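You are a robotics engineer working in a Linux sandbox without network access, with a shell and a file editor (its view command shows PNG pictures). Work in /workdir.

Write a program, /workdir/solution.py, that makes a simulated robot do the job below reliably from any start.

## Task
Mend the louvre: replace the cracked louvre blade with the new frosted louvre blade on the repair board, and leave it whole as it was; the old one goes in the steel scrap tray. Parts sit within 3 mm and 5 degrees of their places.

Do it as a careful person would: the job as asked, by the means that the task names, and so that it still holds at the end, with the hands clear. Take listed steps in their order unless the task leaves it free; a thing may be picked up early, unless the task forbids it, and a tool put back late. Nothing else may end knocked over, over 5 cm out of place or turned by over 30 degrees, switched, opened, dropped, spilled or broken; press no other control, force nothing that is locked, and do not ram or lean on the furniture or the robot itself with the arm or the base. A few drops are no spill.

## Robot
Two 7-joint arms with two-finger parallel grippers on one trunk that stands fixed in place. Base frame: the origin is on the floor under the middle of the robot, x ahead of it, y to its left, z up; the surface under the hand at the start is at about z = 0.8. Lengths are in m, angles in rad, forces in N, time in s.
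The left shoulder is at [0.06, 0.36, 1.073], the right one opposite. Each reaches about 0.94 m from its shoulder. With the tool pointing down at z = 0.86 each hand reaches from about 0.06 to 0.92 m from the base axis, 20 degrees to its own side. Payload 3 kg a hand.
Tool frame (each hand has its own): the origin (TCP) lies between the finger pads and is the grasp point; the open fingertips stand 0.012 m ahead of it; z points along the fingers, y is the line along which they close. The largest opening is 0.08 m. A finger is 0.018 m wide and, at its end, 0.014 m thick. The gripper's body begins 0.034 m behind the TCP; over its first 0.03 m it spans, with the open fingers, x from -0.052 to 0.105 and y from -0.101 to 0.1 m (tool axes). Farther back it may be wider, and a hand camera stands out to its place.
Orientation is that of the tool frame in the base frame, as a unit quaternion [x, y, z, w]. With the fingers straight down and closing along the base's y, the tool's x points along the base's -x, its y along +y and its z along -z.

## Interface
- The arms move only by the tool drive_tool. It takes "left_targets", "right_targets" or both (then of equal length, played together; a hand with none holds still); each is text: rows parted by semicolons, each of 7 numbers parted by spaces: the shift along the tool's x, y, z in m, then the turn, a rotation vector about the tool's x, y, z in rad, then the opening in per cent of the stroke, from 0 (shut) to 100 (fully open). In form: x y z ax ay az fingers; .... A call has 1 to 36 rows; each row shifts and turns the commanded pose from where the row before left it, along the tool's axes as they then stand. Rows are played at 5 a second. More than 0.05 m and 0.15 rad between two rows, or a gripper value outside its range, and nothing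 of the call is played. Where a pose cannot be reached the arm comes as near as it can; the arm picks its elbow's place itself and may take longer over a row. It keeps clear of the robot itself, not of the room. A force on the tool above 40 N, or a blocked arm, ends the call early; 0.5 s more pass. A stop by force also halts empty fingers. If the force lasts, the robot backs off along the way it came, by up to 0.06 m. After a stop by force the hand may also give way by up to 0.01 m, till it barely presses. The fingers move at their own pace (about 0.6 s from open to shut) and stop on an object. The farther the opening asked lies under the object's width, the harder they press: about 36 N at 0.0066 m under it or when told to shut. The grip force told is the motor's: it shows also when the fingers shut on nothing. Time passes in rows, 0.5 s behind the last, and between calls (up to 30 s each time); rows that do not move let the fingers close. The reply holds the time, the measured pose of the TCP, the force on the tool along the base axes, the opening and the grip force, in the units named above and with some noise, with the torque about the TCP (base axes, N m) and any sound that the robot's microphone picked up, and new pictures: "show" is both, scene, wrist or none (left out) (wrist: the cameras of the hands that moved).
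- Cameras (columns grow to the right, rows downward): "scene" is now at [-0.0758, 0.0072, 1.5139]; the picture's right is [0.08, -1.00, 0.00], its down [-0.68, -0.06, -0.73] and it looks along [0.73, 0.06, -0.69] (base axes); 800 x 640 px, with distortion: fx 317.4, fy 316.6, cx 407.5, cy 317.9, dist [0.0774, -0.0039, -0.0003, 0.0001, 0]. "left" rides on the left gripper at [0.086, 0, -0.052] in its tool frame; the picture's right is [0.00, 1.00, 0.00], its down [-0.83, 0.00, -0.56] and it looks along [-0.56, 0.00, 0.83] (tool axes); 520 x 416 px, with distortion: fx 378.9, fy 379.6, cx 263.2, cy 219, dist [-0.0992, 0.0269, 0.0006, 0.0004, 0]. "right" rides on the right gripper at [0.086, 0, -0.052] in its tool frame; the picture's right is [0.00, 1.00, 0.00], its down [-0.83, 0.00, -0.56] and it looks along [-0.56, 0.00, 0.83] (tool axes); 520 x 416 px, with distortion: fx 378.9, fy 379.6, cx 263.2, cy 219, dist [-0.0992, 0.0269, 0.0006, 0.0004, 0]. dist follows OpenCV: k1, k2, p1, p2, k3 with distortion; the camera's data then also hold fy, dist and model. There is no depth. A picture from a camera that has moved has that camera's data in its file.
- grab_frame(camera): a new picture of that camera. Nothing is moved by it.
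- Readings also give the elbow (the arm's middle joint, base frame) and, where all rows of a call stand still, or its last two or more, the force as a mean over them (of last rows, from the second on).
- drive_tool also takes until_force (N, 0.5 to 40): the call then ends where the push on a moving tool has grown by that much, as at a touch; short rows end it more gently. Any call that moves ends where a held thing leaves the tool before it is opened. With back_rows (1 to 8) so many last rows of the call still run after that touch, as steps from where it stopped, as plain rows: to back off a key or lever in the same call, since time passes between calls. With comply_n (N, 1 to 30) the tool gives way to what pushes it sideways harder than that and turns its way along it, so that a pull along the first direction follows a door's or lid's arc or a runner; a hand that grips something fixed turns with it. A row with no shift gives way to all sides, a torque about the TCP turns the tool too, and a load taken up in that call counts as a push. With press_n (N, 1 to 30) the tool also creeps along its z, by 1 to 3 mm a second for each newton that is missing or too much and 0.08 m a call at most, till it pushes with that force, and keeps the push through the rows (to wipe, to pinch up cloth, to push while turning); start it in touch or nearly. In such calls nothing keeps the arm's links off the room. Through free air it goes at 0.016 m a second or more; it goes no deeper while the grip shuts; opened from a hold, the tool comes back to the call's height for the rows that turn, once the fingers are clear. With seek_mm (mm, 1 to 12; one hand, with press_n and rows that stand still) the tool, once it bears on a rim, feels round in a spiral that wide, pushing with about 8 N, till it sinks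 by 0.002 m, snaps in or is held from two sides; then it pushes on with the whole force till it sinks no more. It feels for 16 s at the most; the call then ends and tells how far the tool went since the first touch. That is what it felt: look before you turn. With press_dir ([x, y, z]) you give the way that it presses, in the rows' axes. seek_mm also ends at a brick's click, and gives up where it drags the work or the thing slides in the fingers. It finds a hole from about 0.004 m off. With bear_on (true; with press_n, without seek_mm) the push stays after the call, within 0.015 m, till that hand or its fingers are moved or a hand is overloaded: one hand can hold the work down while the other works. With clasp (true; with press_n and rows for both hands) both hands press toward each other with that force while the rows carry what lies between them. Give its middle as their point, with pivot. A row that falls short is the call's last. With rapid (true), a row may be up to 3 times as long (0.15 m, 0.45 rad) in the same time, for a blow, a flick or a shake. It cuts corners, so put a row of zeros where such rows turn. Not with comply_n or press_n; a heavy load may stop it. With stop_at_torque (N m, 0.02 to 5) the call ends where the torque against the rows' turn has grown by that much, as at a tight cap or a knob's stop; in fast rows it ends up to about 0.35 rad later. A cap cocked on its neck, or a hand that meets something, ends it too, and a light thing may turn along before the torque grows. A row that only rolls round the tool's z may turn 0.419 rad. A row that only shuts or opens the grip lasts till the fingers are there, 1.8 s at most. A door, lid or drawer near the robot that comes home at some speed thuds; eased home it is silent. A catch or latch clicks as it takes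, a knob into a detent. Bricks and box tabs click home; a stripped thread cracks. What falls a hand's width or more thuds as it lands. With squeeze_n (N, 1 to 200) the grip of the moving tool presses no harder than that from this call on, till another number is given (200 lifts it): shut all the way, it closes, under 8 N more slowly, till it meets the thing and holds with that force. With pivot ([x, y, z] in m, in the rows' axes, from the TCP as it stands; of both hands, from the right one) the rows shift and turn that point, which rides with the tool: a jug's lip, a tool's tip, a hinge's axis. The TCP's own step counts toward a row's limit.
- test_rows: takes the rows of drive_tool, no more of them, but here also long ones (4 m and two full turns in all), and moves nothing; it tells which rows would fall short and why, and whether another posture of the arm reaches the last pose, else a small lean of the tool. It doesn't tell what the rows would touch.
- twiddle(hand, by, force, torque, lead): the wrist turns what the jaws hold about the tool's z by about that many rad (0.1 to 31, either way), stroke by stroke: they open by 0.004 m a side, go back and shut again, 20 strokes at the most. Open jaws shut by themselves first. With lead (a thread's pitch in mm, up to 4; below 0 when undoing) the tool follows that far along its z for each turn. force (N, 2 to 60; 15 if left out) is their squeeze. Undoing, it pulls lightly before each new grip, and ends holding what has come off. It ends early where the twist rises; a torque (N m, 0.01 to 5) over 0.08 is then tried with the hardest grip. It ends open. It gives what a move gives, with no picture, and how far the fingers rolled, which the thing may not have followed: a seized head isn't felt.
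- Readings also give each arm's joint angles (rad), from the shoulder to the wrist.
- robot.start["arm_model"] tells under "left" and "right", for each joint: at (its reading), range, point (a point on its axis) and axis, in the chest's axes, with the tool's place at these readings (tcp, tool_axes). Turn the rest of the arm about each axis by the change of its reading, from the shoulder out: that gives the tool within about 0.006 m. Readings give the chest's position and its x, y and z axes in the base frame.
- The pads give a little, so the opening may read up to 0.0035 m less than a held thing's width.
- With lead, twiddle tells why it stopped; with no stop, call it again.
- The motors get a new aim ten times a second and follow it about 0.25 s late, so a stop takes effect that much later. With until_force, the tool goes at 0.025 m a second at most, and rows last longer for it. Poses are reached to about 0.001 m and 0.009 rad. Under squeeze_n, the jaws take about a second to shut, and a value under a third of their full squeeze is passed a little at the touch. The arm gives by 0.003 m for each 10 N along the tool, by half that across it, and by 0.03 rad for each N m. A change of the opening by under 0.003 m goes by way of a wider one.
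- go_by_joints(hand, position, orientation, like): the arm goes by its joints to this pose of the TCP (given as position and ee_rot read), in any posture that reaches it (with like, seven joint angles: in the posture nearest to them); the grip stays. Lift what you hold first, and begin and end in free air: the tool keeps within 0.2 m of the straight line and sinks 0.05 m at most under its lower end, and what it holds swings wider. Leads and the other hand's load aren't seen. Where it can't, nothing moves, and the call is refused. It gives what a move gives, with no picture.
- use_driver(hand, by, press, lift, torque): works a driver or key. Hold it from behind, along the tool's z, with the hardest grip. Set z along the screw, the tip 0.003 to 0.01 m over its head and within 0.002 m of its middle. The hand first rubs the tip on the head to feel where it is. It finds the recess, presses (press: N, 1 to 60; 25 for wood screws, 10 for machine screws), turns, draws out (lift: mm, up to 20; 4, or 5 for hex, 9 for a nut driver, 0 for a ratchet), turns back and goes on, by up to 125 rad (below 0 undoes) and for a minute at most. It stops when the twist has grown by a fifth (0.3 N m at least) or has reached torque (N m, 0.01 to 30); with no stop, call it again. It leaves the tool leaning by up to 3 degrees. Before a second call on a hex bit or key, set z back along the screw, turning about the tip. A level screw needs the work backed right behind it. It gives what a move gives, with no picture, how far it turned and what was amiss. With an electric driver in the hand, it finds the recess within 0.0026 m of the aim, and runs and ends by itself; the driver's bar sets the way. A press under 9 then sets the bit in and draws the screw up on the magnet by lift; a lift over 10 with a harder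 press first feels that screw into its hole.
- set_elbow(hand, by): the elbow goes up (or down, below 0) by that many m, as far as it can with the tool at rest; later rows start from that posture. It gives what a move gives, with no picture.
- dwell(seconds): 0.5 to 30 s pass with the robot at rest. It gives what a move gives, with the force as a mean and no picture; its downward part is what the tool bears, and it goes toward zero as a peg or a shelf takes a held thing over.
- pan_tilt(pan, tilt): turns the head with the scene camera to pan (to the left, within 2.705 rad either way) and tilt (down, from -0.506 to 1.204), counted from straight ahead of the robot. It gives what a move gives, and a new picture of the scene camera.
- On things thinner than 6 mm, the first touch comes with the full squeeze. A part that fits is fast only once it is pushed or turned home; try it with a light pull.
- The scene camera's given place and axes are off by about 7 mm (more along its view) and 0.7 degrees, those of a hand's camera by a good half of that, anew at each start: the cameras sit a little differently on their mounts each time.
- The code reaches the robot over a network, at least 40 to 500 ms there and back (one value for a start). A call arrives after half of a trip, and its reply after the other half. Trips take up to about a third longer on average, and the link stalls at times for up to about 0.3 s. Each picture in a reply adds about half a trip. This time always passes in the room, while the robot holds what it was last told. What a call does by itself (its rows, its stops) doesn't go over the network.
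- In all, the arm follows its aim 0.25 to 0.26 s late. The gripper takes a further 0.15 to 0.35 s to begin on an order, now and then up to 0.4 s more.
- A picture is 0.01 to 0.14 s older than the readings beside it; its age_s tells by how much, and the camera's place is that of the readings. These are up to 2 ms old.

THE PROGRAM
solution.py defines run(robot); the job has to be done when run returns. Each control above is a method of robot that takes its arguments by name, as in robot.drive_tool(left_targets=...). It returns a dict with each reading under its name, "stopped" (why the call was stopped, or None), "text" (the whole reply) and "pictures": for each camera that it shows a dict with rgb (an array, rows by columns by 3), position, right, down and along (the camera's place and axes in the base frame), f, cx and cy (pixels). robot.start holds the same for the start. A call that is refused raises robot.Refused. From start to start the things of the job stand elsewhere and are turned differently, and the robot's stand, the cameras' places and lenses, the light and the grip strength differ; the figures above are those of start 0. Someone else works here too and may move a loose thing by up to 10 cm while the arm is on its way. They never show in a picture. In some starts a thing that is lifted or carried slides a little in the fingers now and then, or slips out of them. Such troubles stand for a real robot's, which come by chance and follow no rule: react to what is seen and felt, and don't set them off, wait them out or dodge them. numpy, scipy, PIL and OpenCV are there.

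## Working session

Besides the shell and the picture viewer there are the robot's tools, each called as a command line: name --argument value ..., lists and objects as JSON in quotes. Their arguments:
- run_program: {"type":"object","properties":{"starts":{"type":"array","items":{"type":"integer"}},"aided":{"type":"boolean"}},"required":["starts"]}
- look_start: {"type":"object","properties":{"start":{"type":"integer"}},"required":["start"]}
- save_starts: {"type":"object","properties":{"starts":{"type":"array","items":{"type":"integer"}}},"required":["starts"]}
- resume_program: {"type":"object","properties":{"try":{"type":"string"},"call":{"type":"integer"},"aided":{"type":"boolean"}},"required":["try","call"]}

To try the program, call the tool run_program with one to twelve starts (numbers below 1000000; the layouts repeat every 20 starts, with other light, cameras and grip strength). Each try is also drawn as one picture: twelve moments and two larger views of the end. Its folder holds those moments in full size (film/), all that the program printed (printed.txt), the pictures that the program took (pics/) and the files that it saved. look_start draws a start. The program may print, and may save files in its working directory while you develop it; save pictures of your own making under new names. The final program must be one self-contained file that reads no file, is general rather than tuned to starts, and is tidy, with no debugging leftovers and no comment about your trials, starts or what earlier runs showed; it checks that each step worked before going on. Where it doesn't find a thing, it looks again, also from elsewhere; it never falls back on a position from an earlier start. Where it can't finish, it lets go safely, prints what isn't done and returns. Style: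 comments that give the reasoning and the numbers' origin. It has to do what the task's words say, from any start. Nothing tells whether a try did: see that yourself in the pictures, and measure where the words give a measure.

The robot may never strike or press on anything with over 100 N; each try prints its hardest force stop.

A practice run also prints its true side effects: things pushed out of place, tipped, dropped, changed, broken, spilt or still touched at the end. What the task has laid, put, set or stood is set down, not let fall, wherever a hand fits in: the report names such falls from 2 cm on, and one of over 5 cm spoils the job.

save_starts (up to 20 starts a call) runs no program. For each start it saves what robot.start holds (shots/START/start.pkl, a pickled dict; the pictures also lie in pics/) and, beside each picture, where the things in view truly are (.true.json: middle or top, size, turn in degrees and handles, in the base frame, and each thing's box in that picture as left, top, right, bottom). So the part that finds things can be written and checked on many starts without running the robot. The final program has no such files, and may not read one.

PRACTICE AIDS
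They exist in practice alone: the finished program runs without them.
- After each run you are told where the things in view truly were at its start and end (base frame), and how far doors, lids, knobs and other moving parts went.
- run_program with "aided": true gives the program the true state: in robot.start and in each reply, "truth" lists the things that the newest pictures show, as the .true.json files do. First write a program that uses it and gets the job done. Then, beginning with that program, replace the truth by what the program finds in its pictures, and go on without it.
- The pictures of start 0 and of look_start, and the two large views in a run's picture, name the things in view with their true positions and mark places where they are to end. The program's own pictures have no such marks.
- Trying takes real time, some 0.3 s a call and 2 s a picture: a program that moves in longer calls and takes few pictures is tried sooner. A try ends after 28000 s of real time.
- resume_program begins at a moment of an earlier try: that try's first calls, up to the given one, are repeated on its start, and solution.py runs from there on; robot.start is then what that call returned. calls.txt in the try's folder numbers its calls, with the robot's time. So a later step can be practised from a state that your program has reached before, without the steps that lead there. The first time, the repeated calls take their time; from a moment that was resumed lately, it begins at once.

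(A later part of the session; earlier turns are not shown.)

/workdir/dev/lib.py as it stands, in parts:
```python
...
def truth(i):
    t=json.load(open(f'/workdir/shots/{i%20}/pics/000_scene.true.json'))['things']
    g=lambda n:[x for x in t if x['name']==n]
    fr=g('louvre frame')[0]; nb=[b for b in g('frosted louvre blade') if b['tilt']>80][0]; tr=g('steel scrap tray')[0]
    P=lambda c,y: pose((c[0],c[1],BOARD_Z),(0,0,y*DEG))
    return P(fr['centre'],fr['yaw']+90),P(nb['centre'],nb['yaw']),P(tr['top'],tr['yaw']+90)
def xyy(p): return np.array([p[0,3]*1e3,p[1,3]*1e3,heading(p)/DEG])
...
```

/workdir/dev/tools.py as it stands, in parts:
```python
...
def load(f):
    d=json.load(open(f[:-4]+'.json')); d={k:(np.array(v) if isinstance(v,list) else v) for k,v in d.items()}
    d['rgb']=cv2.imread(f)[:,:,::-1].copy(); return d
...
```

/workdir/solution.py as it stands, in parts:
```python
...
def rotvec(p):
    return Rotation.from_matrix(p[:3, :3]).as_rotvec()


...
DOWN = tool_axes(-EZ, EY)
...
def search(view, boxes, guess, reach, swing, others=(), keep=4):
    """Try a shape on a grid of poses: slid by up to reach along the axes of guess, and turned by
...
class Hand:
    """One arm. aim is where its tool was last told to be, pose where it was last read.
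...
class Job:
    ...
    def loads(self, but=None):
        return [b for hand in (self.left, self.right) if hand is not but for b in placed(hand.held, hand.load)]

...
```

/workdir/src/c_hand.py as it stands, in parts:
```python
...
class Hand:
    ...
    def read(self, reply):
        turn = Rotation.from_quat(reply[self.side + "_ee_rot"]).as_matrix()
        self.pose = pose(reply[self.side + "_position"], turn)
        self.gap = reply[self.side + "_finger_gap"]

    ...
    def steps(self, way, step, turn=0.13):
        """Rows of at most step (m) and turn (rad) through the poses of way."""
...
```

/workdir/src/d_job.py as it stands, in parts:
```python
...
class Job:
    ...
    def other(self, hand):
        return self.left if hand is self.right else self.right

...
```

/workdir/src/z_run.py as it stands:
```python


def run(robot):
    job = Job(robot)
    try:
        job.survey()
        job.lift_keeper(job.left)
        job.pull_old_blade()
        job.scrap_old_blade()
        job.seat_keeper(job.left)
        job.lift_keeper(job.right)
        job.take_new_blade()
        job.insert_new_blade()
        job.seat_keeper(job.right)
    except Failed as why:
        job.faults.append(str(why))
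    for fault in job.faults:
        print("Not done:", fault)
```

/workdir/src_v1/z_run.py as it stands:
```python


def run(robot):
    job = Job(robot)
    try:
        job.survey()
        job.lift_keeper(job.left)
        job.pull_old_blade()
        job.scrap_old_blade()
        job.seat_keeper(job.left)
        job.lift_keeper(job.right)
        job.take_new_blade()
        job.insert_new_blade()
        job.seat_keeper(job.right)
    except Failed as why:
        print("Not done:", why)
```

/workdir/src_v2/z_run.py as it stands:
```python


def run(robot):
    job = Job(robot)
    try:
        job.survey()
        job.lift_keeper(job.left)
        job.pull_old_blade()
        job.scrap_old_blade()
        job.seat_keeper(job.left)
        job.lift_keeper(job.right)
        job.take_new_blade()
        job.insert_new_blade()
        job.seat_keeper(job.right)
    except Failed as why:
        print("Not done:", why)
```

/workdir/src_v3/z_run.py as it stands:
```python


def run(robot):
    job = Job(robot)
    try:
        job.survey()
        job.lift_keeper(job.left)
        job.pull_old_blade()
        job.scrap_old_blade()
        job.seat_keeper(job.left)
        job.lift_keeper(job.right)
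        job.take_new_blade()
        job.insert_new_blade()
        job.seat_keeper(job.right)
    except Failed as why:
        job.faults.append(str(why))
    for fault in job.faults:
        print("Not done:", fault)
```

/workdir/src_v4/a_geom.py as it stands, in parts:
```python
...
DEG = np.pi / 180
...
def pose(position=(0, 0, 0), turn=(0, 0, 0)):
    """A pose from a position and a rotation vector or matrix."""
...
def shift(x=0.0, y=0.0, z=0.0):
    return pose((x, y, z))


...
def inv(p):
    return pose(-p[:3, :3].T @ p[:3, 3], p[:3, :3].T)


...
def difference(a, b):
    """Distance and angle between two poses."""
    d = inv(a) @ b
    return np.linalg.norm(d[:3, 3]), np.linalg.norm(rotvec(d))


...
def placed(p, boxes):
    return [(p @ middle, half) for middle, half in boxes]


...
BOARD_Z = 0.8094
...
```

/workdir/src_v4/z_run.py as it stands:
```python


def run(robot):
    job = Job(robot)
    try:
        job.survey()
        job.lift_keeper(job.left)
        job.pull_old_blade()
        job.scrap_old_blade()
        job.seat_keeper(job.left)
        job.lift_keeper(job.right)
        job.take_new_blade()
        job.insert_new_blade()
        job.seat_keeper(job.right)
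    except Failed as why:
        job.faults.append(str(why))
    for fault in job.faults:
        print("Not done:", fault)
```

```bash
cd /workdir; tail -12 runs/017_start54/dbg.txt; echo; for s in 57 52 61; do echo == $s; grep -E "insert_new|pull_old|SAID|TRUTH" runs/017_start$s/dbg.txt | grep -vE "^ +(fit|find)" | cut -c1-220; done
```

```text
#27 t94.0 pull_old_blade:925 r rows 24 at [415.1  -3.1 987.5] err [ 0.3  0.4 -0.2 -0.8 -0.9  3.6] F [-0.3, 0.1, 0.5] gap 0.0251 q [-0.8 -0.8  1.5  2.8 -0.6 -0.6 -0.2] 
#28 t95.3 pull_old_blade:927/approach:792 r rows 2 at [426.2   1.7 979.2] err [ 0.6  0.3 -0.5 -3.1 -0.4  2.1] F [0.1, -0.1, 0.2] gap 0.0251 q [-0.8 -0.8  1.6  2.7 -0.5 -0.6 -0.3] 
   pic 6 ['right'] call 30
   fit pull_old_blade:927/approach:793 ['r6'] 21 at [488.84  31.95 809.15] 24.57 moved [-0.6  0.8 -0.2 -0.7  0.2 -1.5] sup [0.86] 0.2s
   SAID 31 ['right hand would fall short: row 1 (row 1: joint 6 at its end (1 is at the shoulder); short by 0.056 m and 0.367 rad; another posture of the arm reaches the last pose)']
   SAID 32 ['right hand would fall short: row 1 (row 1: joint 6 at its end (1 is at the shoulder); short by 0.052 m and 0.349 rad; another posture of the arm reaches the last pose)']
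   SAID 33 ['right hand would fall short: row 1 (row 1: joint 6 at its end (1 is at the shoulder); short by 0.047 m and 0.279 rad; another posture of the arm reaches the last pose)']
   SAID 34 ['right hand would fall short: row 1 (row 1: joint 6 at its end (1 is at the shoulder); short by 0.043 m and 0.244 rad; another posture of the arm reaches the last pose)']
   SAID 35 ['right hand would fall short: row 1 (row 1: joint 6 at its end (1 is at the shoulder); short by 0.039 m and 0.192 rad; another posture of the arm reaches the last pose)']
   SAID 36 ['right hand out of reach, approached as far as the arm can: row 1 (row 1: joint 6 at its end (1 is at the shoulder); short by 0.008 m and 0.035 rad)']
#36 t100.5 pull_old_blade:929 r rows 3 at [430.3   3.8 976.1] err [   1.3   -2.7  -19.2 -107.8   -2.5   -2.9] F [0.0, 0.4, 0.2] gap 0.0251 q [-0.9 -0.7  1.7  2.7 -0.2 -0.6 -0.6] 
   FAILED pull_old_blade:929 ('the right hand did not get where it was sent (out of reach)',)

== 57
   TRUTH louvre frame [ 568.  192. -107.]
   TRUTH steel scrap tray [581. -66. -93.]
   TRUTH repair board [591. 139. -93.]
#27 t93.3 pull_old_blade:925 r rows 24 at [489.4 216.2 987.3] err [-0.6  0.6 -0.1  4.6 -3.4  2. ] F [0.0, -0.6, 0.1] gap 0.0246 q [ 1.   0.6  0.1  1.6 -1.2  1.2  0.5] 
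#28 t94.6 pull_old_blade:927/approach:792 r rows 2 at [500.7 211.8 978.6] err [ 0.4  0.8 -0.2  4.6 -3.4  2. ] F [0.8, -0.2, -0.3] gap 0.0246 q [ 1.   0.6  0.1  1.6 -1.2  1.1  0.5] 
   SAID 31 ['every row is in reach']
#32 t98.9 pull_old_blade:929 r rows 4 at [520.7 206.9 963.5] err [-0.   1.3  0.1  0.7  0.8 -2.2] F [-0.3, 0.8, 0.2] gap 0.0246 q [ 1.2  0.7 -0.   1.6 -1.4  1.3  0.7] 
#33 t100.3 pull_old_blade:930 r rows 2 at [520.8 206.8 965.3] err [ 0.  -0.4 -0.2  0.7  0.8 -2.2] F [0.6, -0.3, 0.2] gap 0.0246 q [ 1.2  0.7 -0.   1.6 -1.4  1.3  0.7] 
#34 t103.5 pull_old_blade:931 r rows 12 at [548.3 198.7 946.5] err [-0.2 -1.7 -0.5  0.4  3.  -1.9] F [-0.2, 0.3, 0.7] gap 0.0246 q [ 1.1  0.8 -0.1  1.5 -1.5  1.2  0.7] 
#35 t107.8 pull_old_blade:933 r rows 4 at [547.5 199.3 946. ] err [-0.6 -1.  -1.3 -7.7  0.9 -1.4] F [-2.9, 0.2, 0.1] gap 0.0112 q [ 1.1  0.8 -0.1  1.5 -1.5  1.2  0.7] 
#36 t112.6 pull_old_blade:936 r rows 16 at [524.1 205.9 963.1] err [-0.1 -0.5 -1.3  4.9  2.6  3.2] F [1.2, -0.2, -2.1] gap 0.0051 q [ 1.   0.6  0.1  1.6 -1.2  1.1  0.5] 
#37 t114.3 pull_old_blade:937 r rows 4 at [525.  205.6 962.4] err [-0.  -0.5 -0.1  3.3  3.3  1.1] F [0.2, 0.0, -1.9] gap 0.005 q [ 1.   0.6  0.1  1.6 -1.2  1.1  0.5] 
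#38 t117.5 pull_old_blade:942 r rows 12 at [472.5 220.9 999.1] err [ 0.6  0.8 -0.9  3.3  3.3  1.1] F [-0.7, -0.1, -1.5] gap 0.005 q [ 1.1  0.6  0.1  1.6 -1.2  1.2  0.5] 
#111 t272.9 insert_new_blade:1077 r rows 2 at [ 383.1   28.  1179.6] err [-0.4 -0.5 -0.2  0.1 -2.   0.3] F [-0.2, -0.8, -0.7] gap 0.0156 q [ 0.6 -0.2  0.3  2.   0.1  1.3  0.7] 
#112 t278.4 insert_new_blade:1079 l rows 23 at [ 476.6  241.4 1003.6] err [ 0.8  0.1 -0.3 -2.8  2.2  1.7] F [-0.2, 0.5, -2.5] gap 0.0048 q [ 1.3 -0.8 -1.2  2.8 -2.4  0.5  0.1] 
#117 t285.7 insert_new_blade:1082 l rows 5 at [494.5 233.5 989.6] err [-0.2 -0.1  0.7 -3.8  1.3  2.1] F [0.2, -0.1, -2.4] gap 0.0048 q [ 1.4 -0.8 -1.3  2.7 -2.4  0.5  0.2] 
#122 t292.6 insert_new_blade:1084 l rows 2 at [495.8 233.7 988.2] err [ 0.4 -0.6  0.5 -3.2  1.4  2.3] F [0.0, -0.5, -1.7] gap 0.0048 q [ 1.4 -0.8 -1.4  2.7 -2.4  0.5  0.2] 
#123 t293.9 insert_new_blade:1085 l rows 2 at [496.1 233.8 988.8] err [ 0.6  0.   0.4 -3.2  1.4  2.3] F [-0.5, 0.2, -1.7] gap 0.0048 q [ 1.4 -0.8 -1.4  2.7 -2.4  0.5  0.2] 
#124 t297.0 insert_new_blade:1091 l rows 17 at [513.6 227.7 975.2] err [ -0.2   0.4 -21.7  -3.2   1.4   2.3] F [0.0, -0.3, -1.6] gap 0.0048 q [ 1.5 -0.8 -1.4  2.7 -2.5  0.5  0.2] stopped in row 11 (left hand): the force 
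#125 t298.9 insert_new_blade:1094 l rows 5 at [498.5 232.1 986. ] err [-0.2 -0.2  0.9  0.   0.   0. ] F [-0.2, 0.5, -1.4] gap 0.0048 q [ 1.4 -0.8 -1.4  2.7 -2.4  0.5  0.2] 
#126 t300.2 insert_new_blade:1082 l rows 2 at [493.8 234.  990.3] err [ 0.1 -0.  -0.3  1.6 -4.  -7.3] F [0.1, 0.5, -2.3] gap 0.0048 q [ 1.4 -0.8 -1.3  2.7 -2.4  0.5  0.2] 
#131 t307.1 insert_new_blade:1084 l rows 2 at [495.2 233.4 988.7] err [-0.4 -0.6  0.1  1.3 -2.9 -6.9] F [0.0, -0.5, -2.2] gap 0.0048 q [ 1.4 -0.8 -1.4  2.7 -2.4  0.5  0.2] 
#132 t308.3 insert_new_blade:1085 l rows 2 at [496.1 234.5 989.6] err [0.9 0.4 0.  0.7 4.8 3.4] F [0.2, -0.5, -2.1] gap 0.0048 q [ 1.4 -0.8 -1.3  2.7 -2.4  0.5  0.2] 
#133 t312.8 insert_new_blade:1091 l rows 18 at [530.9 223.6 963.7] err [ 0.6  1.  -0.6  2.1  5.4 -1.3] F [-1.4, -0.5, -3.5] gap 0.0048 q [ 1.6 -0.8 -1.5  2.6 -2.5  0.5  0.2] 
#134 t314.5 insert_new_blade:1097 l rows 4 at [530.8 223.5 963.2] err [ 0.5  0.6 -0.4 -2.6  5.7  2.5] F [-0.6, -0.5, -2.1] gap 0.0049 q [ 1.6 -0.8 -1.5  2.6 -2.5  0.6  0.2] 
   SAID 135 ['left hand would fall short: row 1 (row 1: joint 5 at its end (1 is at the shoulder); short by 0.011 m and 0.14 rad; no clear posture reaches the last pose from here; it does with the tool turned by [0.07, 0
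   SAID 136 ['left hand would fall short: row 1 (row 1: joint 5 at its end (1 is at the shoulder); short by 0.008 m and 0.105 rad; no clear posture reaches the last pose from here; it does with the tool turned by [0.07, 
   SAID 137 ['left hand would fall short: row 1 (row 1: joint 5 at its end (1 is at the shoulder); short by 0.004 m and 0.052 rad; no clear posture reaches the last pose from here; it does with the tool turned by [0.07, 
   SAID 138 ['every row is in reach']
#139 t318.8 insert_new_blade:1100 l rows 9 at [541.6 219.5 954.5] err [-0.2  0.8 -0.5  2.8  5.  -0.2] F [-1.1, 0.8, -4.4] gap 0.0079 q [ 1.7 -0.9 -1.6  2.6 -2.8  0.7  0.4] 
#140 t320.9 insert_new_blade:1101 l rows 4 at [542.  219.4 954.8] err [-0.2  1.2 -0.3 -3.8  7.   3.4] F [0.2, 1.0, -0.1] gap 0.0248 q [ 1.7 -0.9 -1.6  2.6 -2.8  0.7  0.4] 
#141 t323.1 insert_new_blade:1106 l rows 7 at [497.5 212.6 982.9] err [-0.4  0.9 -0.2 -4.4  3.   4.1] F [0.3, -0.1, 0.4] gap 0.0248 q [ 1.5 -0.8 -1.4  2.7 -2.4  0.6  0.2] 
#146 t331.4 insert_new_blade:1110 l rows 14 at [ 463.3  348.4 1079.6] err [ 1.   0.4 -0.2 -3.8 -2.4  2. ] F [0.2, 0.2, 0.5] gap 0.0248 q [ 1.1 -0.8 -0.9  2.5 -0.6  1.3 -0.5] 
#147 t334.3 insert_new_blade:1111/rest:741 l rows 10 at [ 399.7  551.  1199.4] err [ 0.3  0.3  0.6  0.  -4.   0. ] F [0.0, -0.6, 0.0] gap 0.0248 q [ 0.6 -0.9 -0.8  2.2 -0.5  1.6  0. ] 
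== 52
   TRUTH louvre frame [ 500.   39. -103.]
   TRUTH steel scrap tray [ 503. -213.  -90.]
   TRUTH repair board [502.  -8. -90.]
#27 t86.8 pull_old_blade:925 r rows 23 at [419.8  58.4 987.5] err [-0.7  0.7 -0.5 -0.2 -4.4  4.5] F [-0.9, 0.7, -0.5] gap 0.0252 q [ 0.6  0.1  0.4  2.3 -1.3  1.   0.7] 
#28 t87.8 pull_old_blade:927/approach:792 r rows 2 at [431.1  55.2 978.9] err [-0.1  1.  -1.  -2.1 -2.4  4.9] F [-0.7, 1.0, 0.2] gap 0.0252 q [ 0.6  0.1  0.4  2.3 -1.4  1.   0.7] 
   SAID 31 ['every row is in reach']
#32 t91.0 pull_old_blade:929 r rows 4 at [451.6  52.  966.5] err [-1.7 -1.4 -1.4 -2.3  0.5  7.8] F [-0.1, -0.3, 0.5] gap 0.0252 q [ 0.7  0.3  0.4  2.3 -1.7  1.3  0.9] 
#33 t92.0 pull_old_blade:930 r rows 2 at [452.7  49.3 963.5] err [ 0.7  1.1  1.  -2.4  2.8 -1.1] F [-0.4, -0.3, 0.7] gap 0.0252 q [ 0.7  0.3  0.4  2.3 -1.7  1.3  0.9] 
#34 t95.1 pull_old_blade:931 r rows 12 at [480.3  42.5 943.5] err [ 1.2  1.1  0.8 -2.4  2.8 -1.1] F [1.0, -1.0, 0.1] gap 0.0252 q [ 0.7  0.4  0.4  2.2 -1.7  1.3  1. ] 
#35 t97.7 pull_old_blade:933 r rows 4 at [480.1  42.4 943.2] err [ 1.4  1.4  0.7  1.5  2.7 -0.6] F [0.2, 0.0, -0.5] gap 0.0109 q [ 0.7  0.4  0.4  2.2 -1.7  1.3  1. ] 
#36 t101.6 pull_old_blade:936 r rows 16 at [456.7  48.1 960.8] err [ 1.   0.5  1.3 10.   3.1 -4.4] F [1.4, -0.4, -0.5] gap 0.0047 q [ 0.6  0.2  0.4  2.3 -1.4  1.   0.7] 
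#37 t103.0 pull_old_blade:937 r rows 4 at [456.6  48.  960.8] err [ 1.1  0.5  1.2  9.2  2.7 -2.5] F [0.1, 0.1, -0.5] gap 0.0046 q [ 0.6  0.2  0.4  2.3 -1.4  1.   0.7] 
#38 t106.0 pull_old_blade:942 r rows 12 at [404.9  59.2 997.2] err [ 1.7  1.1  2.   7.5  3.4 -4.6] F [-0.8, -1.3, -1.3] gap 0.0046 q [ 0.6  0.1  0.5  2.3 -1.3  1.   0.7] 
#111 t242.4 insert_new_blade:1077 r rows 2 at [ 326.1 -138.7 1178.4] err [ 1.  -1.   1.  -4.  -0.4 -4.8] F [-0.4, -0.5, -0.1] gap 0.0156 q [ 0.5 -0.7  0.1  2.4  0.1  1.4  0.4] 
#112 t247.8 insert_new_blade:1079 l rows 23 at [ 401.2   62.  1004.8] err [ 0.1  1.1  0.5  1.6  2.7 -1.6] F [-0.3, 0.0, -2.1] gap 0.005 q [ 0.2 -0.4  0.6  2.7 -1.9  0.3  0.8] 
#117 t253.7 insert_new_blade:1082 l rows 5 at [419.4  56.3 991.6] err [-1.1  1.7  0.5  2.  -5.1  2.6] F [-0.3, 0.7, -1.0] gap 0.005 q [ 0.1 -0.3  0.6  2.6 -2.   0.3  0.9] 
#122 t259.2 insert_new_blade:1084 l rows 2 at [421.3  56.4 990.2] err [-0.5  1.1  0.2  3.3 -1.1  4.7] F [-0.1, -0.1, -2.1] gap 0.005 q [ 0.1 -0.2  0.6  2.6 -2.   0.3  0.9] 
#123 t260.2 insert_new_blade:1085 l rows 2 at [421.1  56.4 989.5] err [-0.6  0.4  0.4 -6.9 -3.5 -0.7] F [-0.4, 0.3, -2.1] gap 0.005 q [ 0.2 -0.2  0.6  2.6 -2.1  0.3  0.9] 
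#124 t264.3 insert_new_blade:1091 l rows 17 at [456.8  50.  962.5] err [ 1.  -0.   0.3 -6.3 -2.8 -2.1] F [0.5, 0.6, -1.6] gap 0.005 q [ 0.1 -0.1  0.5  2.5 -2.2  0.4  1. ] 
#125 t265.7 insert_new_blade:1097 l rows 4 at [457.   50.  962.1] err [ 1.1 -0.2  0.6 -5.8 -4.9 -1.5] F [0.1, 0.2, -2.3] gap 0.0051 q [ 0.1 -0.1  0.5  2.5 -2.2  0.4  0.9] 
   SAID 126 ['every row is in reach']
#127 t269.5 insert_new_blade:1100 l rows 15 at [477.4  44.1 946.1] err [-0.2 -0.7  0.3  4.7 -0.7 -0.1] F [-2.0, -0.3, -2.8] gap 0.0102 q [ 0.2  0.1  0.6  2.6 -2.4  0.9  1.2] 
#128 t271.3 insert_new_blade:1101 l rows 4 at [477.6  44.2 946.8] err [-0.   0.1  0.3 -3.4  1.6  0.5] F [-0.4, -0.8, 0.1] gap 0.0256 q [ 0.2  0.1  0.6  2.6 -2.4  0.9  1.2] 
#129 t273.8 insert_new_blade:1106 l rows 9 at [429.   55.6 981.2] err [ 0.8 -0.3  1.2 -2.7  0.6  3.1] F [0.9, 0.5, 0.4] gap 0.0256 q [ 0.2 -0.2  0.5  2.6 -2.1  0.4  0.9] 
#134 t280.8 insert_new_blade:1110 l rows 14 at [ 385.4  188.5 1078.3] err [ 0.1  1.1  1.1 -6.4 -3.3 -3.4] F [-0.1, -0.5, 0.6] gap 0.0256 q [ 0.6 -0.6 -0.1  2.6 -0.1  1.1 -0.5] 
#135 t283.2 insert_new_blade:1111/rest:741 l rows 9 at [ 399.5  398.5 1198.5] err [ 0.5 -0.4  1.5  6.   0.  -4. ] F [-0.2, 0.0, 0.1] gap 0.0256 q [ 0.2 -0.7 -0.2  2.4 -0.1  1.5  0. ] 
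== 61
   TRUTH louvre frame [476. -50. -73.]
   TRUTH steel scrap tray [ 465. -276.  -88.]
   TRUTH repair board [457. -71. -88.]
#27 t87.1 pull_old_blade:925 r rows 23 at [396.2 -75.2 987.4] err [-0.1  1.2 -1.1 -0.2 -1.9  1.9] F [0.3, 0.9, 0.5] gap 0.0251 q [ 0.6 -0.3  0.1  2.7 -2.2  0.4  0.9] 
#28 t88.2 pull_old_blade:927/approach:792 r rows 2 at [408.9 -71.3 978.9] err [-0.   0.6 -0.4 -1.7 -0.9  1.4] F [-0.4, 0.6, -0.5] gap 0.0251 q [ 0.6 -0.2  0.1  2.7 -2.2  0.4  0.9] 
   SAID 31 ['every row is in reach']
#32 t91.5 pull_old_blade:929 r rows 4 at [428.1 -65.5 965.3] err [ 1.  -0.3 -0.7  2.2 -0.5  0.8] F [0.1, -1.0, -0.9] gap 0.0251 q [ 0.7 -0.1  0.2  2.8 -2.5  0.9  1.3] 
#33 t92.5 pull_old_blade:930 r rows 2 at [428.5 -64.  965.1] err [-0.3 -0.3  0.2 -0.5 -1.5  2.1] F [0.2, -0.2, -0.8] gap 0.0251 q [ 0.7 -0.1  0.2  2.8 -2.5  0.9  1.3] 
#34 t95.6 pull_old_blade:931 r rows 12 at [454.9 -55.1 943.9] err [-1.   0.9 -0.3 -0.5 -1.5  2.1] F [0.0, -0.3, -0.4] gap 0.0251 q [ 0.6  0.   0.1  2.7 -2.5  0.9  1.3] 
#35 t98.5 pull_old_blade:933 r rows 4 at [454.7 -54.8 943.9] err [-1.4  1.  -0.4 -5.9 -2.4 -0.2] F [0.2, -0.2, 0.2] gap 0.0109 q [ 0.6  0.   0.1  2.7 -2.5  0.9  1.3] 
#36 t102.7 pull_old_blade:936 r rows 17 at [431.6 -62.1 961.9] err [-1.2  0.2 -0.2  4.  -2.6 -0.1] F [1.2, -0.3, 0.2] gap 0.0049 q [ 0.6 -0.1  0.1  2.6 -2.3  0.4  1. ] 
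#37 t104.2 pull_old_blade:937 r rows 4 at [431.7 -62.  961.8] err [-1.3  0.2 -0.1  2.6 -1.5 -0.6] F [0.2, 0.2, 0.4] gap 0.0048 q [ 0.6 -0.1  0.1  2.6 -2.3  0.4  1. ] 
#38 t107.2 pull_old_blade:942 r rows 12 at [380.2 -77.8 997.9] err [-1.5  1.5  0.1  1.6 -3.   0.1] F [-0.1, 0.0, -1.4] gap 0.0048 q [ 0.6 -0.4  0.1  2.8 -2.1  0.3  0.8] 
#111 t247.3 insert_new_blade:1077 r rows 2 at [ 417.6 -290.1 1178.8] err [-1.7 -1.9  0.6 -1.9 -0.7 -0.3] F [0.5, 0.2, -0.5] gap 0.0158 q [ 0.7 -0.7 -0.4  2.4 -0.3  1.4 -0.3] 
#112 t252.2 insert_new_blade:1079 l rows 21 at [ 377.6  -79.2 1005. ] err [-1.   0.9 -0.7  3.1  2.3 -2.3] F [-0.2, -0.1, -1.0] gap 0.0048 q [ 0.3  0.2  0.9  2.2 -1.2  1.2  0.7] 
#117 t258.5 insert_new_blade:1082 l rows 5 at [394.6 -73.6 992. ] err [-0.5  0.4 -0.5  3.1  0.6  3.8] F [-0.2, 0.2, -1.4] gap 0.0048 q [ 0.3  0.2  0.8  2.2 -1.3  1.2  0.7] 
#122 t264.3 insert_new_blade:1084 l rows 2 at [397.2 -72.6 990.2] err [-0.7  0.6  0.1  0.9  8.6  1.2] F [0.0, -0.6, -2.9] gap 0.0048 q [ 0.3  0.2  0.8  2.2 -1.3  1.2  0.7] 
#123 t265.3 insert_new_blade:1085 l rows 2 at [396.9 -72.3 990.4] err [-0.4  0.7 -0.2 -1.  -6.9 -3.8] F [0.0, -0.8, -2.6] gap 0.0048 q [ 0.3  0.2  0.8  2.2 -1.3  1.2  0.7] 
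#124 t269.4 insert_new_blade:1091 l rows 17 at [432.7 -60.7 962.9] err [-0.1  0.6  0.2  1.7 -4.8 -0.9] F [-0.7, 0.5, -3.3] gap 0.0048 q [ 0.3  0.3  0.8  2.2 -1.4  1.2  0.8] 
#125 t270.9 insert_new_blade:1097 l rows 4 at [432.8 -60.7 962.9] err [-0.1  0.7  0.3 -0.6 -8.9  0.1] F [-0.4, -0.3, -1.2] gap 0.0049 q [ 0.3  0.3  0.8  2.2 -1.4  1.2  0.8] 
   SAID 126 ['every row is in reach']
#127 t275.1 insert_new_blade:1100 l rows 14 at [452.2 -55.2 947.1] err [-0.7 -0.1  0.1  2.4 -9.8 -5.6] F [0.0, -1.0, -2.8] gap 0.0104 q [ 0.4  0.4  0.7  2.2 -1.7  1.4  0.9] 
#128 t277.0 insert_new_blade:1101 l rows 4 at [452.6 -55.1 947.5] err [-0.7  0.5  0.4  2.4 -9.8 -5.6] F [-0.2, 0.7, 0.1] gap 0.0252 q [ 0.4  0.4  0.7  2.2 -1.7  1.4  0.9] 
#129 t279.4 insert_new_blade:1106 l rows 9 at [406.4 -72.  982.1] err [ 0.3  0.7  0.8 -0.6 -9.1 -3.6] F [0.8, 1.0, 1.6] gap 0.0252 q [ 0.3  0.2  0.8  2.2 -1.3  1.2  0.7] 
#134 t286.7 insert_new_blade:1110 l rows 14 at [ 302.8   20.8 1078. ] err [-0.9  0.8  1.4  6.3 -7.7  4.9] F [0.2, 0.0, 0.3] gap 0.0252 q [ 0.2 -0.5  0.7  2.5  0.3  1.1  0.2] 
#135 t289.7 insert_new_blade:1111/rest:741 l rows 11 at [ 401.5  312.5 1197.2] err [-1.5  2.8  2.8  6.   0.   8. ] F [0.0, -0.3, 0.3] gap 0.0252 q [-0.1 -0.7  0.2  2.4  0.1  1.5  0. ] 
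```

```bash
cd /workdir/dev; cat > t29.py <<'E'
from lib import *
for i in range(20):
    t=json.load(open(f'/workdir/shots/{i}/pics/000_scene.true.json'))['things']
    s=[x for x in t if x['name']=='top square of the stack']
    c=np.array(s[0]['centre'][:2])*1e3 if s else np.array([np.nan]*2)
    fr,rk,tr=truth(i); board=rk@shift(y=-0.21)
    st=pickle.load(open(f'/workdir/shots/{i}/start.pkl','rb'))
    print(i,'stack',c.round(),'board-stack',(xyy(board)[:2]-c).round(),round(xyy(board)[2]),'frame in board',xyy(inv(board)@fr).round(),'frame-stack',(xyy(fr)[:2]-c).round(), 'L',np.round(st['left_position'],2),'R',np.round(st['right_position'],2))
E
OMP_NUM_THREADS=1 python3 t29.py
```

```text
0 stack [775. 365.] board-stack [-238. -245.] -1 frame in board [37. 21. -6.] frame-stack [-200. -225.] L [0.55 0.37 1.23] R [ 0.62 -0.15  1.2 ]
1 stack [675. 166.] board-stack [-220. -232.] 2 frame in board [21. 15. 16.] frame-stack [-199. -216.] L [0.53 0.1  1.26] R [ 0.5  -0.32  1.23]
2 stack [675. 315.] board-stack [-242. -294.] 4 frame in board [-7. 55. -1.] frame-stack [-253. -240.] L [0.58 0.37 1.15] R [ 0.59 -0.2   1.23]
3 stack [625. 215.] board-stack [-240. -232.] 0 frame in board [ 6. -9.  6.] frame-stack [-234. -241.] L [0.64 0.26 1.19] R [ 0.58 -0.24  1.15]
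4 stack [625. 215.] board-stack [-269. -282.] -3 frame in board [ 23.  32. -15.] frame-stack [-244. -251.] L [0.6  0.12 1.26] R [ 0.6  -0.29  1.25]
5 stack [675. 265.] board-stack [-254. -304.] -2 frame in board [ 4. 43. -3.] frame-stack [-249. -261.] L [0.59 0.16 1.19] R [ 0.55 -0.2   1.17]
6 stack [725. 215.] board-stack [-217. -277.] 1 frame in board [  7.   6. -22.] frame-stack [-210. -271.] L [0.47 0.11 1.21] R [ 0.57 -0.31  1.24]
7 stack [775. 316.] board-stack [-226. -281.] -1 frame in board [-35.  22.  -9.] frame-stack [-260. -258.] L [0.56 0.33 1.22] R [ 0.5  -0.19  1.18]
8 stack [775. 266.] board-stack [-254. -280.] -4 frame in board [13. 14.  9.] frame-stack [-240. -267.] L [0.59 0.23 1.18] R [ 0.5  -0.18  1.18]
9 stack [725. 166.] board-stack [-271. -222.] -2 frame in board [-18.  31. -15.] frame-stack [-288. -190.] L [0.63 0.18 1.16] R [ 0.54 -0.34  1.15]
10 stack [625. 215.] board-stack [-259. -248.] 2 frame in board [-26.  28. -11.] frame-stack [-286. -221.] L [0.52 0.13 1.23] R [ 0.48 -0.23  1.2 ]
11 stack [825. 216.] board-stack [-246. -228.] -4 frame in board [ 2. 34.  2.] frame-stack [-241. -195.] L [0.61 0.28 1.16] R [ 0.57 -0.27  1.16]
12 stack [725. 266.] board-stack [-223. -269.] 0 frame in board [ -2.  42. -13.] frame-stack [-225. -227.] L [0.54 0.21 1.22] R [ 0.56 -0.27  1.22]
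13 stack [625. 165.] board-stack [-235. -291.] 1 frame in board [ -9.   8. -16.] frame-stack [-244. -283.] L [0.58 0.07 1.22] R [ 0.47 -0.47  1.24]
14 stack [725. 265.] board-stack [-235. -252.] 2 frame in board [ 0. 19. 23.] frame-stack [-235. -233.] L [0.63 0.27 1.18] R [ 0.5  -0.23  1.21]
15 stack [625. 366.] board-stack [-255. -286.] -2 frame in board [-20.  16.  14.] frame-stack [-275. -269.] L [0.39 0.34 1.18] R [ 0.56 -0.07  1.25]
16 stack [725. 216.] board-stack [-237. -253.] -7 frame in board [40. -2. -4.] frame-stack [-197. -260.] L [0.5  0.21 1.16] R [ 0.53 -0.32  1.21]
17 stack [825. 365.] board-stack [-235. -221.] -3 frame in board [-24.  45. -14.] frame-stack [-257. -174.] L [0.48 0.45 1.15] R [ 0.57 -0.04  1.16]
18 stack [625. 166.] board-stack [-263. -228.] 3 frame in board [  3.  45. -19.] frame-stack [-262. -183.] L [0.5  0.17 1.25] R [ 0.56 -0.38  1.22]
19 stack [825. 316.] board-stack [-276. -294.] 0 frame in board [10. 28.  6.] frame-stack [-266. -266.] L [0.53 0.25 1.19] R [ 0.47 -0.13  1.25]
```

```bash
cd /workdir/dev; cat > rec.py <<'E'
# record the tool paths of the job on given layouts (no robot)
from lib import *
import lib
exec(open('/workdir/src/z_run.py').read(),lib.__dict__)
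def random_layout(seed):
    g=np.random.default_rng(seed); u=lambda a:g.uniform(-a,a)
    stack=np.array([g.choice([.625,.675,.725,.775,.825]),g.choice([.165,.215,.265,.315,.365])])
    board=pose((stack[0]-.247+u(.035),stack[1]-.26+u(.042),BOARD_Z),(0,0,u(7)*DEG))
    return board@pose((u(.04),.023+u(.035),0),(0,0,u(25)*DEG)),board@shift(y=.21),board@shift(y=-.21)
class R:
    class Refused(Exception): pass
    def __init__(s): s.start=pickle.load(open('/workdir/shots/0/start.pkl','rb'))
def where():
    f=sys._getframe(2); n=[]
    while f:
        if isinstance(f.f_locals.get('self'),lib.Job): n.append(f'{f.f_code.co_name}:{f.f_lineno}')
        f=f.f_back
    return '/'.join(n[::-1][:2])
def record(fr,rk,tr,slot=1):
    out=[]; J=[None]
    def go(h,*way,opening=None,**k):
        if opening is not None: h.opening=opening
        j=J[0]; o=j.other(h)
        for w in way: out.append(dict(side=h.side,at=where(),start=h.aim,pose=w,gap=max(h.opening,h.width if h.load else 0),load=placed(h.grip,h.load),other=(o.pose,o.gap,placed(o.held,o.load)),blades=set(j.blades),keeper=j.keeper_in)); h.aim=h.pose=w
        h.gap=max(h.opening,h.width if h.load else 0); return False
    def play(h,steps,**o): go(h,*[s[0] for s in steps[::6]+steps[-1:]],opening=steps[-1][1])
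    def take(h,shape,place,width):
        h.load,h.grip,h.width=shape,inv(h.pose)@place,width; h.gap=width; return True
    def fingers(h,op,squeeze=200): h.opening=op; h.gap=max(op,0.005)
    H=lib.Hand; H.go=H.feel=go; H.play=play; H.take=take; H.fingers=fingers; H.settle=lambda h:None; H.reaches=lambda h,*w:True
    lib.spot_louvre=lambda v:fr; lib.search=lambda *a,**k:[rk]; lib.fit=lambda v,t,m,*a,**k:m
    def _find(v,t,*a,**k):
        if len(t.boxes)>5: t.pose=fr
        return 1
    lib.find=_find; lib.hand_eye=lambda v,p:(fr,{}); lib.spot_tray=lambda *a:tr; lib.cracked_slot=lambda *a:slot
    Jb=lib.Job; Jb.look=lambda s,h:None; Jb.measure=lambda s,h:None; Jb.sits=lambda *a:True; Jb.still_there=lambda *a:True
    Jb.locate=lambda s,v,b,g,*a,**k:fr if len(b)>8 else rk
    init=Jb.__dict__.get('_i',Jb.__init__); Jb._i=init
    def ini(s,r): init(s,r); J[0]=s
    Jb.__init__=ini
    lib.run(R()); return out
def sequences(moves):
    seqs=[]; cur={'left':None,'right':None}
    for m in moves:
        s=m['side']
        if cur[s] is None: cur[s]=[]; seqs.append((s,cur[s]))
        if not cur[s] or difference(cur[s][-1][1],m['pose'])[0]>0.012 or difference(cur[s][-1][1],m['pose'])[1]>0.03: cur[s].append((m['at'],m['pose']))
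        if 'rest' in m['at'] and len(cur[s])>1: cur[s]=[(m['at'],m['pose'])]; seqs.append((s,cur[s]))
    return [q for q in seqs if len(q[1])>1]
if __name__=='__main__':
    for s,q in sequences(record(*truth(14))):
        print(s,len(q),round(sum(difference(a[1],b[1])[0] for a,b in zip(q,q[1:])),2),round(sum(difference(a[1],b[1])[1] for a,b in zip(q,q[1:])),2),[a[0].split('/')[0] for a in q])
E
OMP_NUM_THREADS=1 python3 rec.py
```

```text
left 18 2.16 5.37 ['survey:842', 'survey:848', 'survey:848', 'survey:851', 'lift_keeper:878', 'lift_keeper:880', 'lift_keeper:881', 'lift_keeper:883', 'lift_keeper:890', 'lift_keeper:891', 'lift_keeper:891', 'lift_keeper:891', 'seat_keeper:900', 'seat_keeper:900', 'seat_keeper:905', 'seat_keeper:909', 'seat_keeper:914', 'seat_keeper:919']
right 4 0.52 4.04 ['survey:848', 'survey:848', 'survey:851', 'survey:853']
right 23 1.68 7.23 ['survey:853', 'pull_old_blade:925', 'pull_old_blade:925', 'pull_old_blade:925', 'pull_old_blade:927', 'pull_old_blade:929', 'pull_old_blade:931', 'pull_old_blade:936', 'pull_old_blade:942', 'scrap_old_blade:961', 'scrap_old_blade:961', 'scrap_old_blade:961', 'scrap_old_blade:962', 'scrap_old_blade:966', 'scrap_old_blade:966', 'scrap_old_blade:967', 'scrap_old_blade:974', 'scrap_old_blade:974', 'scrap_old_blade:974', 'scrap_old_blade:975', 'scrap_old_blade:976', 'scrap_old_blade:976', 'scrap_old_blade:981']
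right 3 0.44 4.18 ['scrap_old_blade:981', 'seat_keeper:902', 'seat_keeper:918']
right 16 1.53 2.08 ['seat_keeper:918', 'lift_keeper:878', 'lift_keeper:880', 'lift_keeper:881', 'lift_keeper:883', 'lift_keeper:890', 'lift_keeper:891', 'lift_keeper:891', 'lift_keeper:891', 'insert_new_blade:1077', 'seat_keeper:900', 'seat_keeper:900', 'seat_keeper:905', 'seat_keeper:909', 'seat_keeper:914', 'seat_keeper:919']
left 22 1.97 5.33 ['seat_keeper:919', 'take_new_blade:1054', 'take_new_blade:1060', 'take_new_blade:1060', 'take_new_blade:1060', 'take_new_blade:1061', 'take_new_blade:1066', 'take_new_blade:1067', 'take_new_blade:1067', 'take_new_blade:1067', 'insert_new_blade:1079', 'insert_new_blade:1079', 'insert_new_blade:1079', 'insert_new_blade:1082', 'insert_new_blade:1091', 'insert_new_blade:1091', 'insert_new_blade:1100', 'insert_new_blade:1106', 'insert_new_blade:1106', 'insert_new_blade:1110', 'insert_new_blade:1110', 'insert_new_blade:1111']
left 3 0.56 2.14 ['insert_new_blade:1111', 'seat_keeper:902', 'seat_keeper:918']
```

```bash
cd /workdir/dev; cat > probe.py <<'E'
# write a solution.py that asks test_rows about the job's paths on many layouts
from rec import *
a,b=int(sys.argv[1]),int(sys.argv[2]); only=sys.argv[3].split(',') if len(sys.argv)>3 else None
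T={'left':[],'right':[]}; meta=[]
for seed in range(a,b):
    L=truth(seed) if seed<20 else random_layout(seed)
    moves=record(*L)
    done=moves[-1]['at'].startswith('seat_keeper')
    if not done: print('layout',seed,xyy(L[0]),xyy(inv(L[1])@L[0]),'ends at',moves[-1]['at'])
    for s,q in sequences(moves):
        if only and not any(o in x[0] for x in q[1:] for o in only): continue
        T[s].append((len(meta),[np.r_[p[:3,3],rotvec(p)].round(5).tolist() for _,p in q])); meta.append((seed,s,[x[0] for x in q],xyy(L[0])))
pickle.dump(meta,open('probe_meta.pkl','wb'))
src=''.join(open(f).read() for f in sorted(glob.glob('/workdir/src/[a-c]_*.py')))
open('/workdir/solution.py','w').write(src+'''
import json
T=json.loads(%r)
def run(robot):
    H={s:Hand(robot,s) for s in T}; res={}
    for s in T:
        o='left' if s=='right' else 'right'
        H[o].go(pose((0.30,0.70*H[o].out,1.2))@DOWN); H[s].go(pose((0.40,0.02+0.36*H[s].out,1.2))@DOWN)
        for n,q in T[s]:
            try: res[n]=robot.test_rows(**H[s].rows([(pose(p[:3],p[3:]),0.02) for p in q]))['text']
            except robot.Refused as e: res[n]='refused '+str(e)
    json.dump(res,open('res.json','w'))
'''%json.dumps(T))
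print(len(meta),'tests')
E
cat > probe_show.py <<'E'
import sys,json,pickle,glob,re,collections,numpy as np
np.set_printoptions(suppress=True,precision=0)
meta=pickle.load(open('/workdir/dev/probe_meta.pkl','rb')); res=json.load(open(sorted(glob.glob('/workdir/runs/*/res.json'))[-1]))
bad=collections.defaultdict(list)
for n,t in res.items():
    if 'every row' in t: continue
    seed,s,ats,fr=meta[int(n)]
    m=re.search(r'short: row ([\d, ]+) \(row \d+: ([^;]*); short by ([\d.]+) m and ([\d.]+) rad(.*)',t)
    if not m: print(seed,s,t); continue
    rows=[int(x) for x in m[1].split(',')]
    bad[(s,ats[rows[0]-1],re.sub(r' \(1 is.*','',m[2]))].append('%d%s n%d %.0fmm %.2f'%(seed,fr,len(rows),float(m[3])*1e3,float(m[4])))
for k,v in sorted(bad.items()): print(k,len(v),'; '.join(v[:int(sys.argv[1]) if len(sys.argv)>1 else 8]))
print(len(res),'tests,',len({m[0] for m in meta}),'layouts,',len({x.split('[')[0] for v in bad.values() for x in v}),'with a shortfall')
E
time OMP_NUM_THREADS=1 python3 probe.py 0 100
```

```text
700 tests
real	1m54.172s
user	1m52.237s
sys	0m0.731s
```

run_program --starts '[8]' --aided true

```text
start 8: the program ran to its end; ended at 72 s after 704 calls; force stops 0; side effects: none; picture: runs/018_start8/film.png
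truly, at the start (base frame, m): louvre frame middle [0.535, -0.001, 0.933], turned -85.0 degrees; frosted louvre blade middle [0.535, -0.001, 0.874], turned -85.0 degrees; frosted louvre blade middle [0.536, 0.195, 0.857], turned -4.0 degrees; frosted louvre blade middle [0.535, -0.001, 0.986], turned -85.0 degrees; red keeper bar middle [0.519, -0.065, 0.956], turned -85.0 degrees; cracked louvre blade middle [0.535, -0.001, 0.93], turned -85.0 degrees; steel scrap tray top [0.505, -0.224, 0.813], turned -94.0 degrees; top square of the stack middle [0.775, 0.266, 0.973], turned -89.0 degrees; stacked glass square middle [0.777, 0.265, 0.968], turned -90.0 degrees; stacked glass square middle [0.774, 0.267, 0.963], turned -90.0 degrees; stacked glass square middle [0.774, 0.266, 0.958], turned -90.0 degrees; stacked glass square middle [0.774, 0.264, 0.953], turned -89.0 degrees; stacked glass square middle [0.774, 0.265, 0.948], turned -89.0 degrees; stacked glass square middle [0.774, 0.266, 0.943], turned -89.0 degrees; stacked glass square middle [0.772, 0.265, 0.938], turned -89.0 degrees; stacked glass square middle [0.773, 0.266, 0.933], turned -89.0 degrees
truly, at the end (base frame, m): louvre frame middle [0.535, -0.001, 0.933], turned -85.0 degrees; frosted louvre blade middle [0.535, -0.001, 0.874], turned -85.0 degrees; frosted louvre blade middle [0.536, 0.195, 0.857], turned -4.0 degrees; frosted louvre blade middle [0.535, -0.001, 0.986], turned -85.0 degrees; red keeper bar middle [0.519, -0.065, 0.956], turned -85.0 degrees; cracked louvre blade middle [0.535, -0.001, 0.93], turned -85.0 degrees; steel scrap tray top [0.505, -0.224, 0.813], turned -94.0 degrees; first square of the single glass strip middle [0.402, -0.397, 0.802], turned -91.0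 degrees; steel scrap tray middle [0.505, -0.224, 0.826], turned -94.0 degrees; second square of the single glass strip middle [0.511, -0.399, 0.802], turned -91.0 degrees
```

```bash
cd /workdir/dev; python3 probe_show.py
```

```text
('left', 'insert_new_blade:1079', 'joint 2, 4 at its end') 1 74[384. 145. -22.] n8 48mm 0.61
('left', 'insert_new_blade:1079', 'joint 4 at its end') 3 21[451. 128. -10.] n8 20mm 0.26; 23[405.  70. -20.] n8 27mm 0.35; 92[413.  92. -26.] n8 35mm 0.45
('left', 'insert_new_blade:1079', 'the arm would meet the other arm') 4 25[ 403. -116.   23.] n6 4mm 0.05; 34[401. -73.  21.] n1 5mm 0.05; 54[396. -61.   9.] n2 5mm 0.05; 60[371. -53.  30.] n6 4mm 0.05
('left', 'insert_new_blade:1079', "the arm would meet the robot's body") 1 27[401.  65. -27.] n8 30mm 0.38
('left', 'insert_new_blade:1100', 'joint 2, 5 at its end') 1 31[462. 110. -23.] n2 7mm 0.07
('left', 'insert_new_blade:1100', 'joint 5 at its end') 3 17[568. 191. -17.] n2 10mm 0.10; 66[588. 116. -18.] n2 5mm 0.05; 96[597.  95. -21.] n2 7mm 0.07
('left', 'insert_new_blade:1100', "the arm would meet the robot's body") 1 79[315. 141.  -8.] n6 34mm 0.45
('left', 'survey:848/first_look:866', 'joint 2, 4 at its end') 1 74[384. 145. -22.] n2 64mm 0.98
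('left', 'survey:848/first_look:866', 'joint 4 at its end') 5 21[451. 128. -10.] n2 32mm 0.49; 23[405.  70. -20.] n2 35mm 0.54; 27[401.  65. -27.] n2 40mm 0.61; 47[434.  59. -21.] n2 21mm 0.31; 98[420.  83. -14.] n2 28mm 0.44
('left', 'survey:848/first_look:866', 'the arm would meet the other arm') 1 25[ 403. -116.   23.] n1 8mm 0.14
('left', 'survey:848/first_look:866', "the arm would meet the robot's body") 5 31[462. 110. -23.] n2 33mm 0.51; 57[367.  83.  -6.] n2 19mm 0.30; 79[315. 141.  -8.] n2 55mm 0.84; 92[413.  92. -26.] n2 44mm 0.68; 97[343.  94. -17.] n2 45mm 0.68
('left', 'take_new_blade:1060', 'joint 2, 4 at its end') 2 69[375.  81.   6.] n3 10mm 0.00; 81[353.  63.  -0.] n8 47mm 0.00
('left', 'take_new_blade:1060', "the arm would meet the robot's body") 1 97[343.  94. -17.] n20 64mm 0.00
('left', 'take_new_blade:1061/grip:1045', "the arm would meet the robot's body") 2 56[397. 100.   8.] n2 12mm 0.00; 57[367.  83.  -6.] n2 5mm 0.00
('right', 'pull_old_blade:925', 'joint 2, 4 at its end') 1 60[371. -53.  30.] n14 43mm 0.35
('right', 'pull_old_blade:925', 'joint 4 at its end') 1 25[ 403. -116.   23.] n7 58mm 0.47
('right', 'pull_old_blade:925', 'the arm would meet the other arm') 2 74[384. 145. -22.] n7 19mm 0.14; 79[315. 141.  -8.] n6 13mm 0.10
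('right', 'pull_old_blade:929', 'the arm would meet the other arm') 1 97[343.  94. -17.] n4 25mm 0.33
('right', 'scrap_old_blade:961', 'joint 4 at its end') 1 34[401. -73.  21.] n14 60mm 0.61
('right', 'survey:848/first_look:866', 'joint 2, 4 at its end') 1 60[371. -53.  30.] n2 46mm 0.70
('right', 'survey:848/first_look:866', 'joint 4 at its end') 4 25[ 403. -116.   23.] n2 50mm 0.77; 34[401. -73.  21.] n2 38mm 0.58; 49[397. -65.  16.] n2 28mm 0.44; 54[396. -61.   9.] n2 15mm 0.24
('right', 'survey:848/first_look:866', 'the arm would meet the other arm') 1 74[384. 145. -22.] n2 19mm 0.30
('right', 'survey:851', 'the arm would meet the other arm') 1 79[315. 141.  -8.] n2 87mm 1.26
700 tests, 100 layouts, 22 with a shortfall
```

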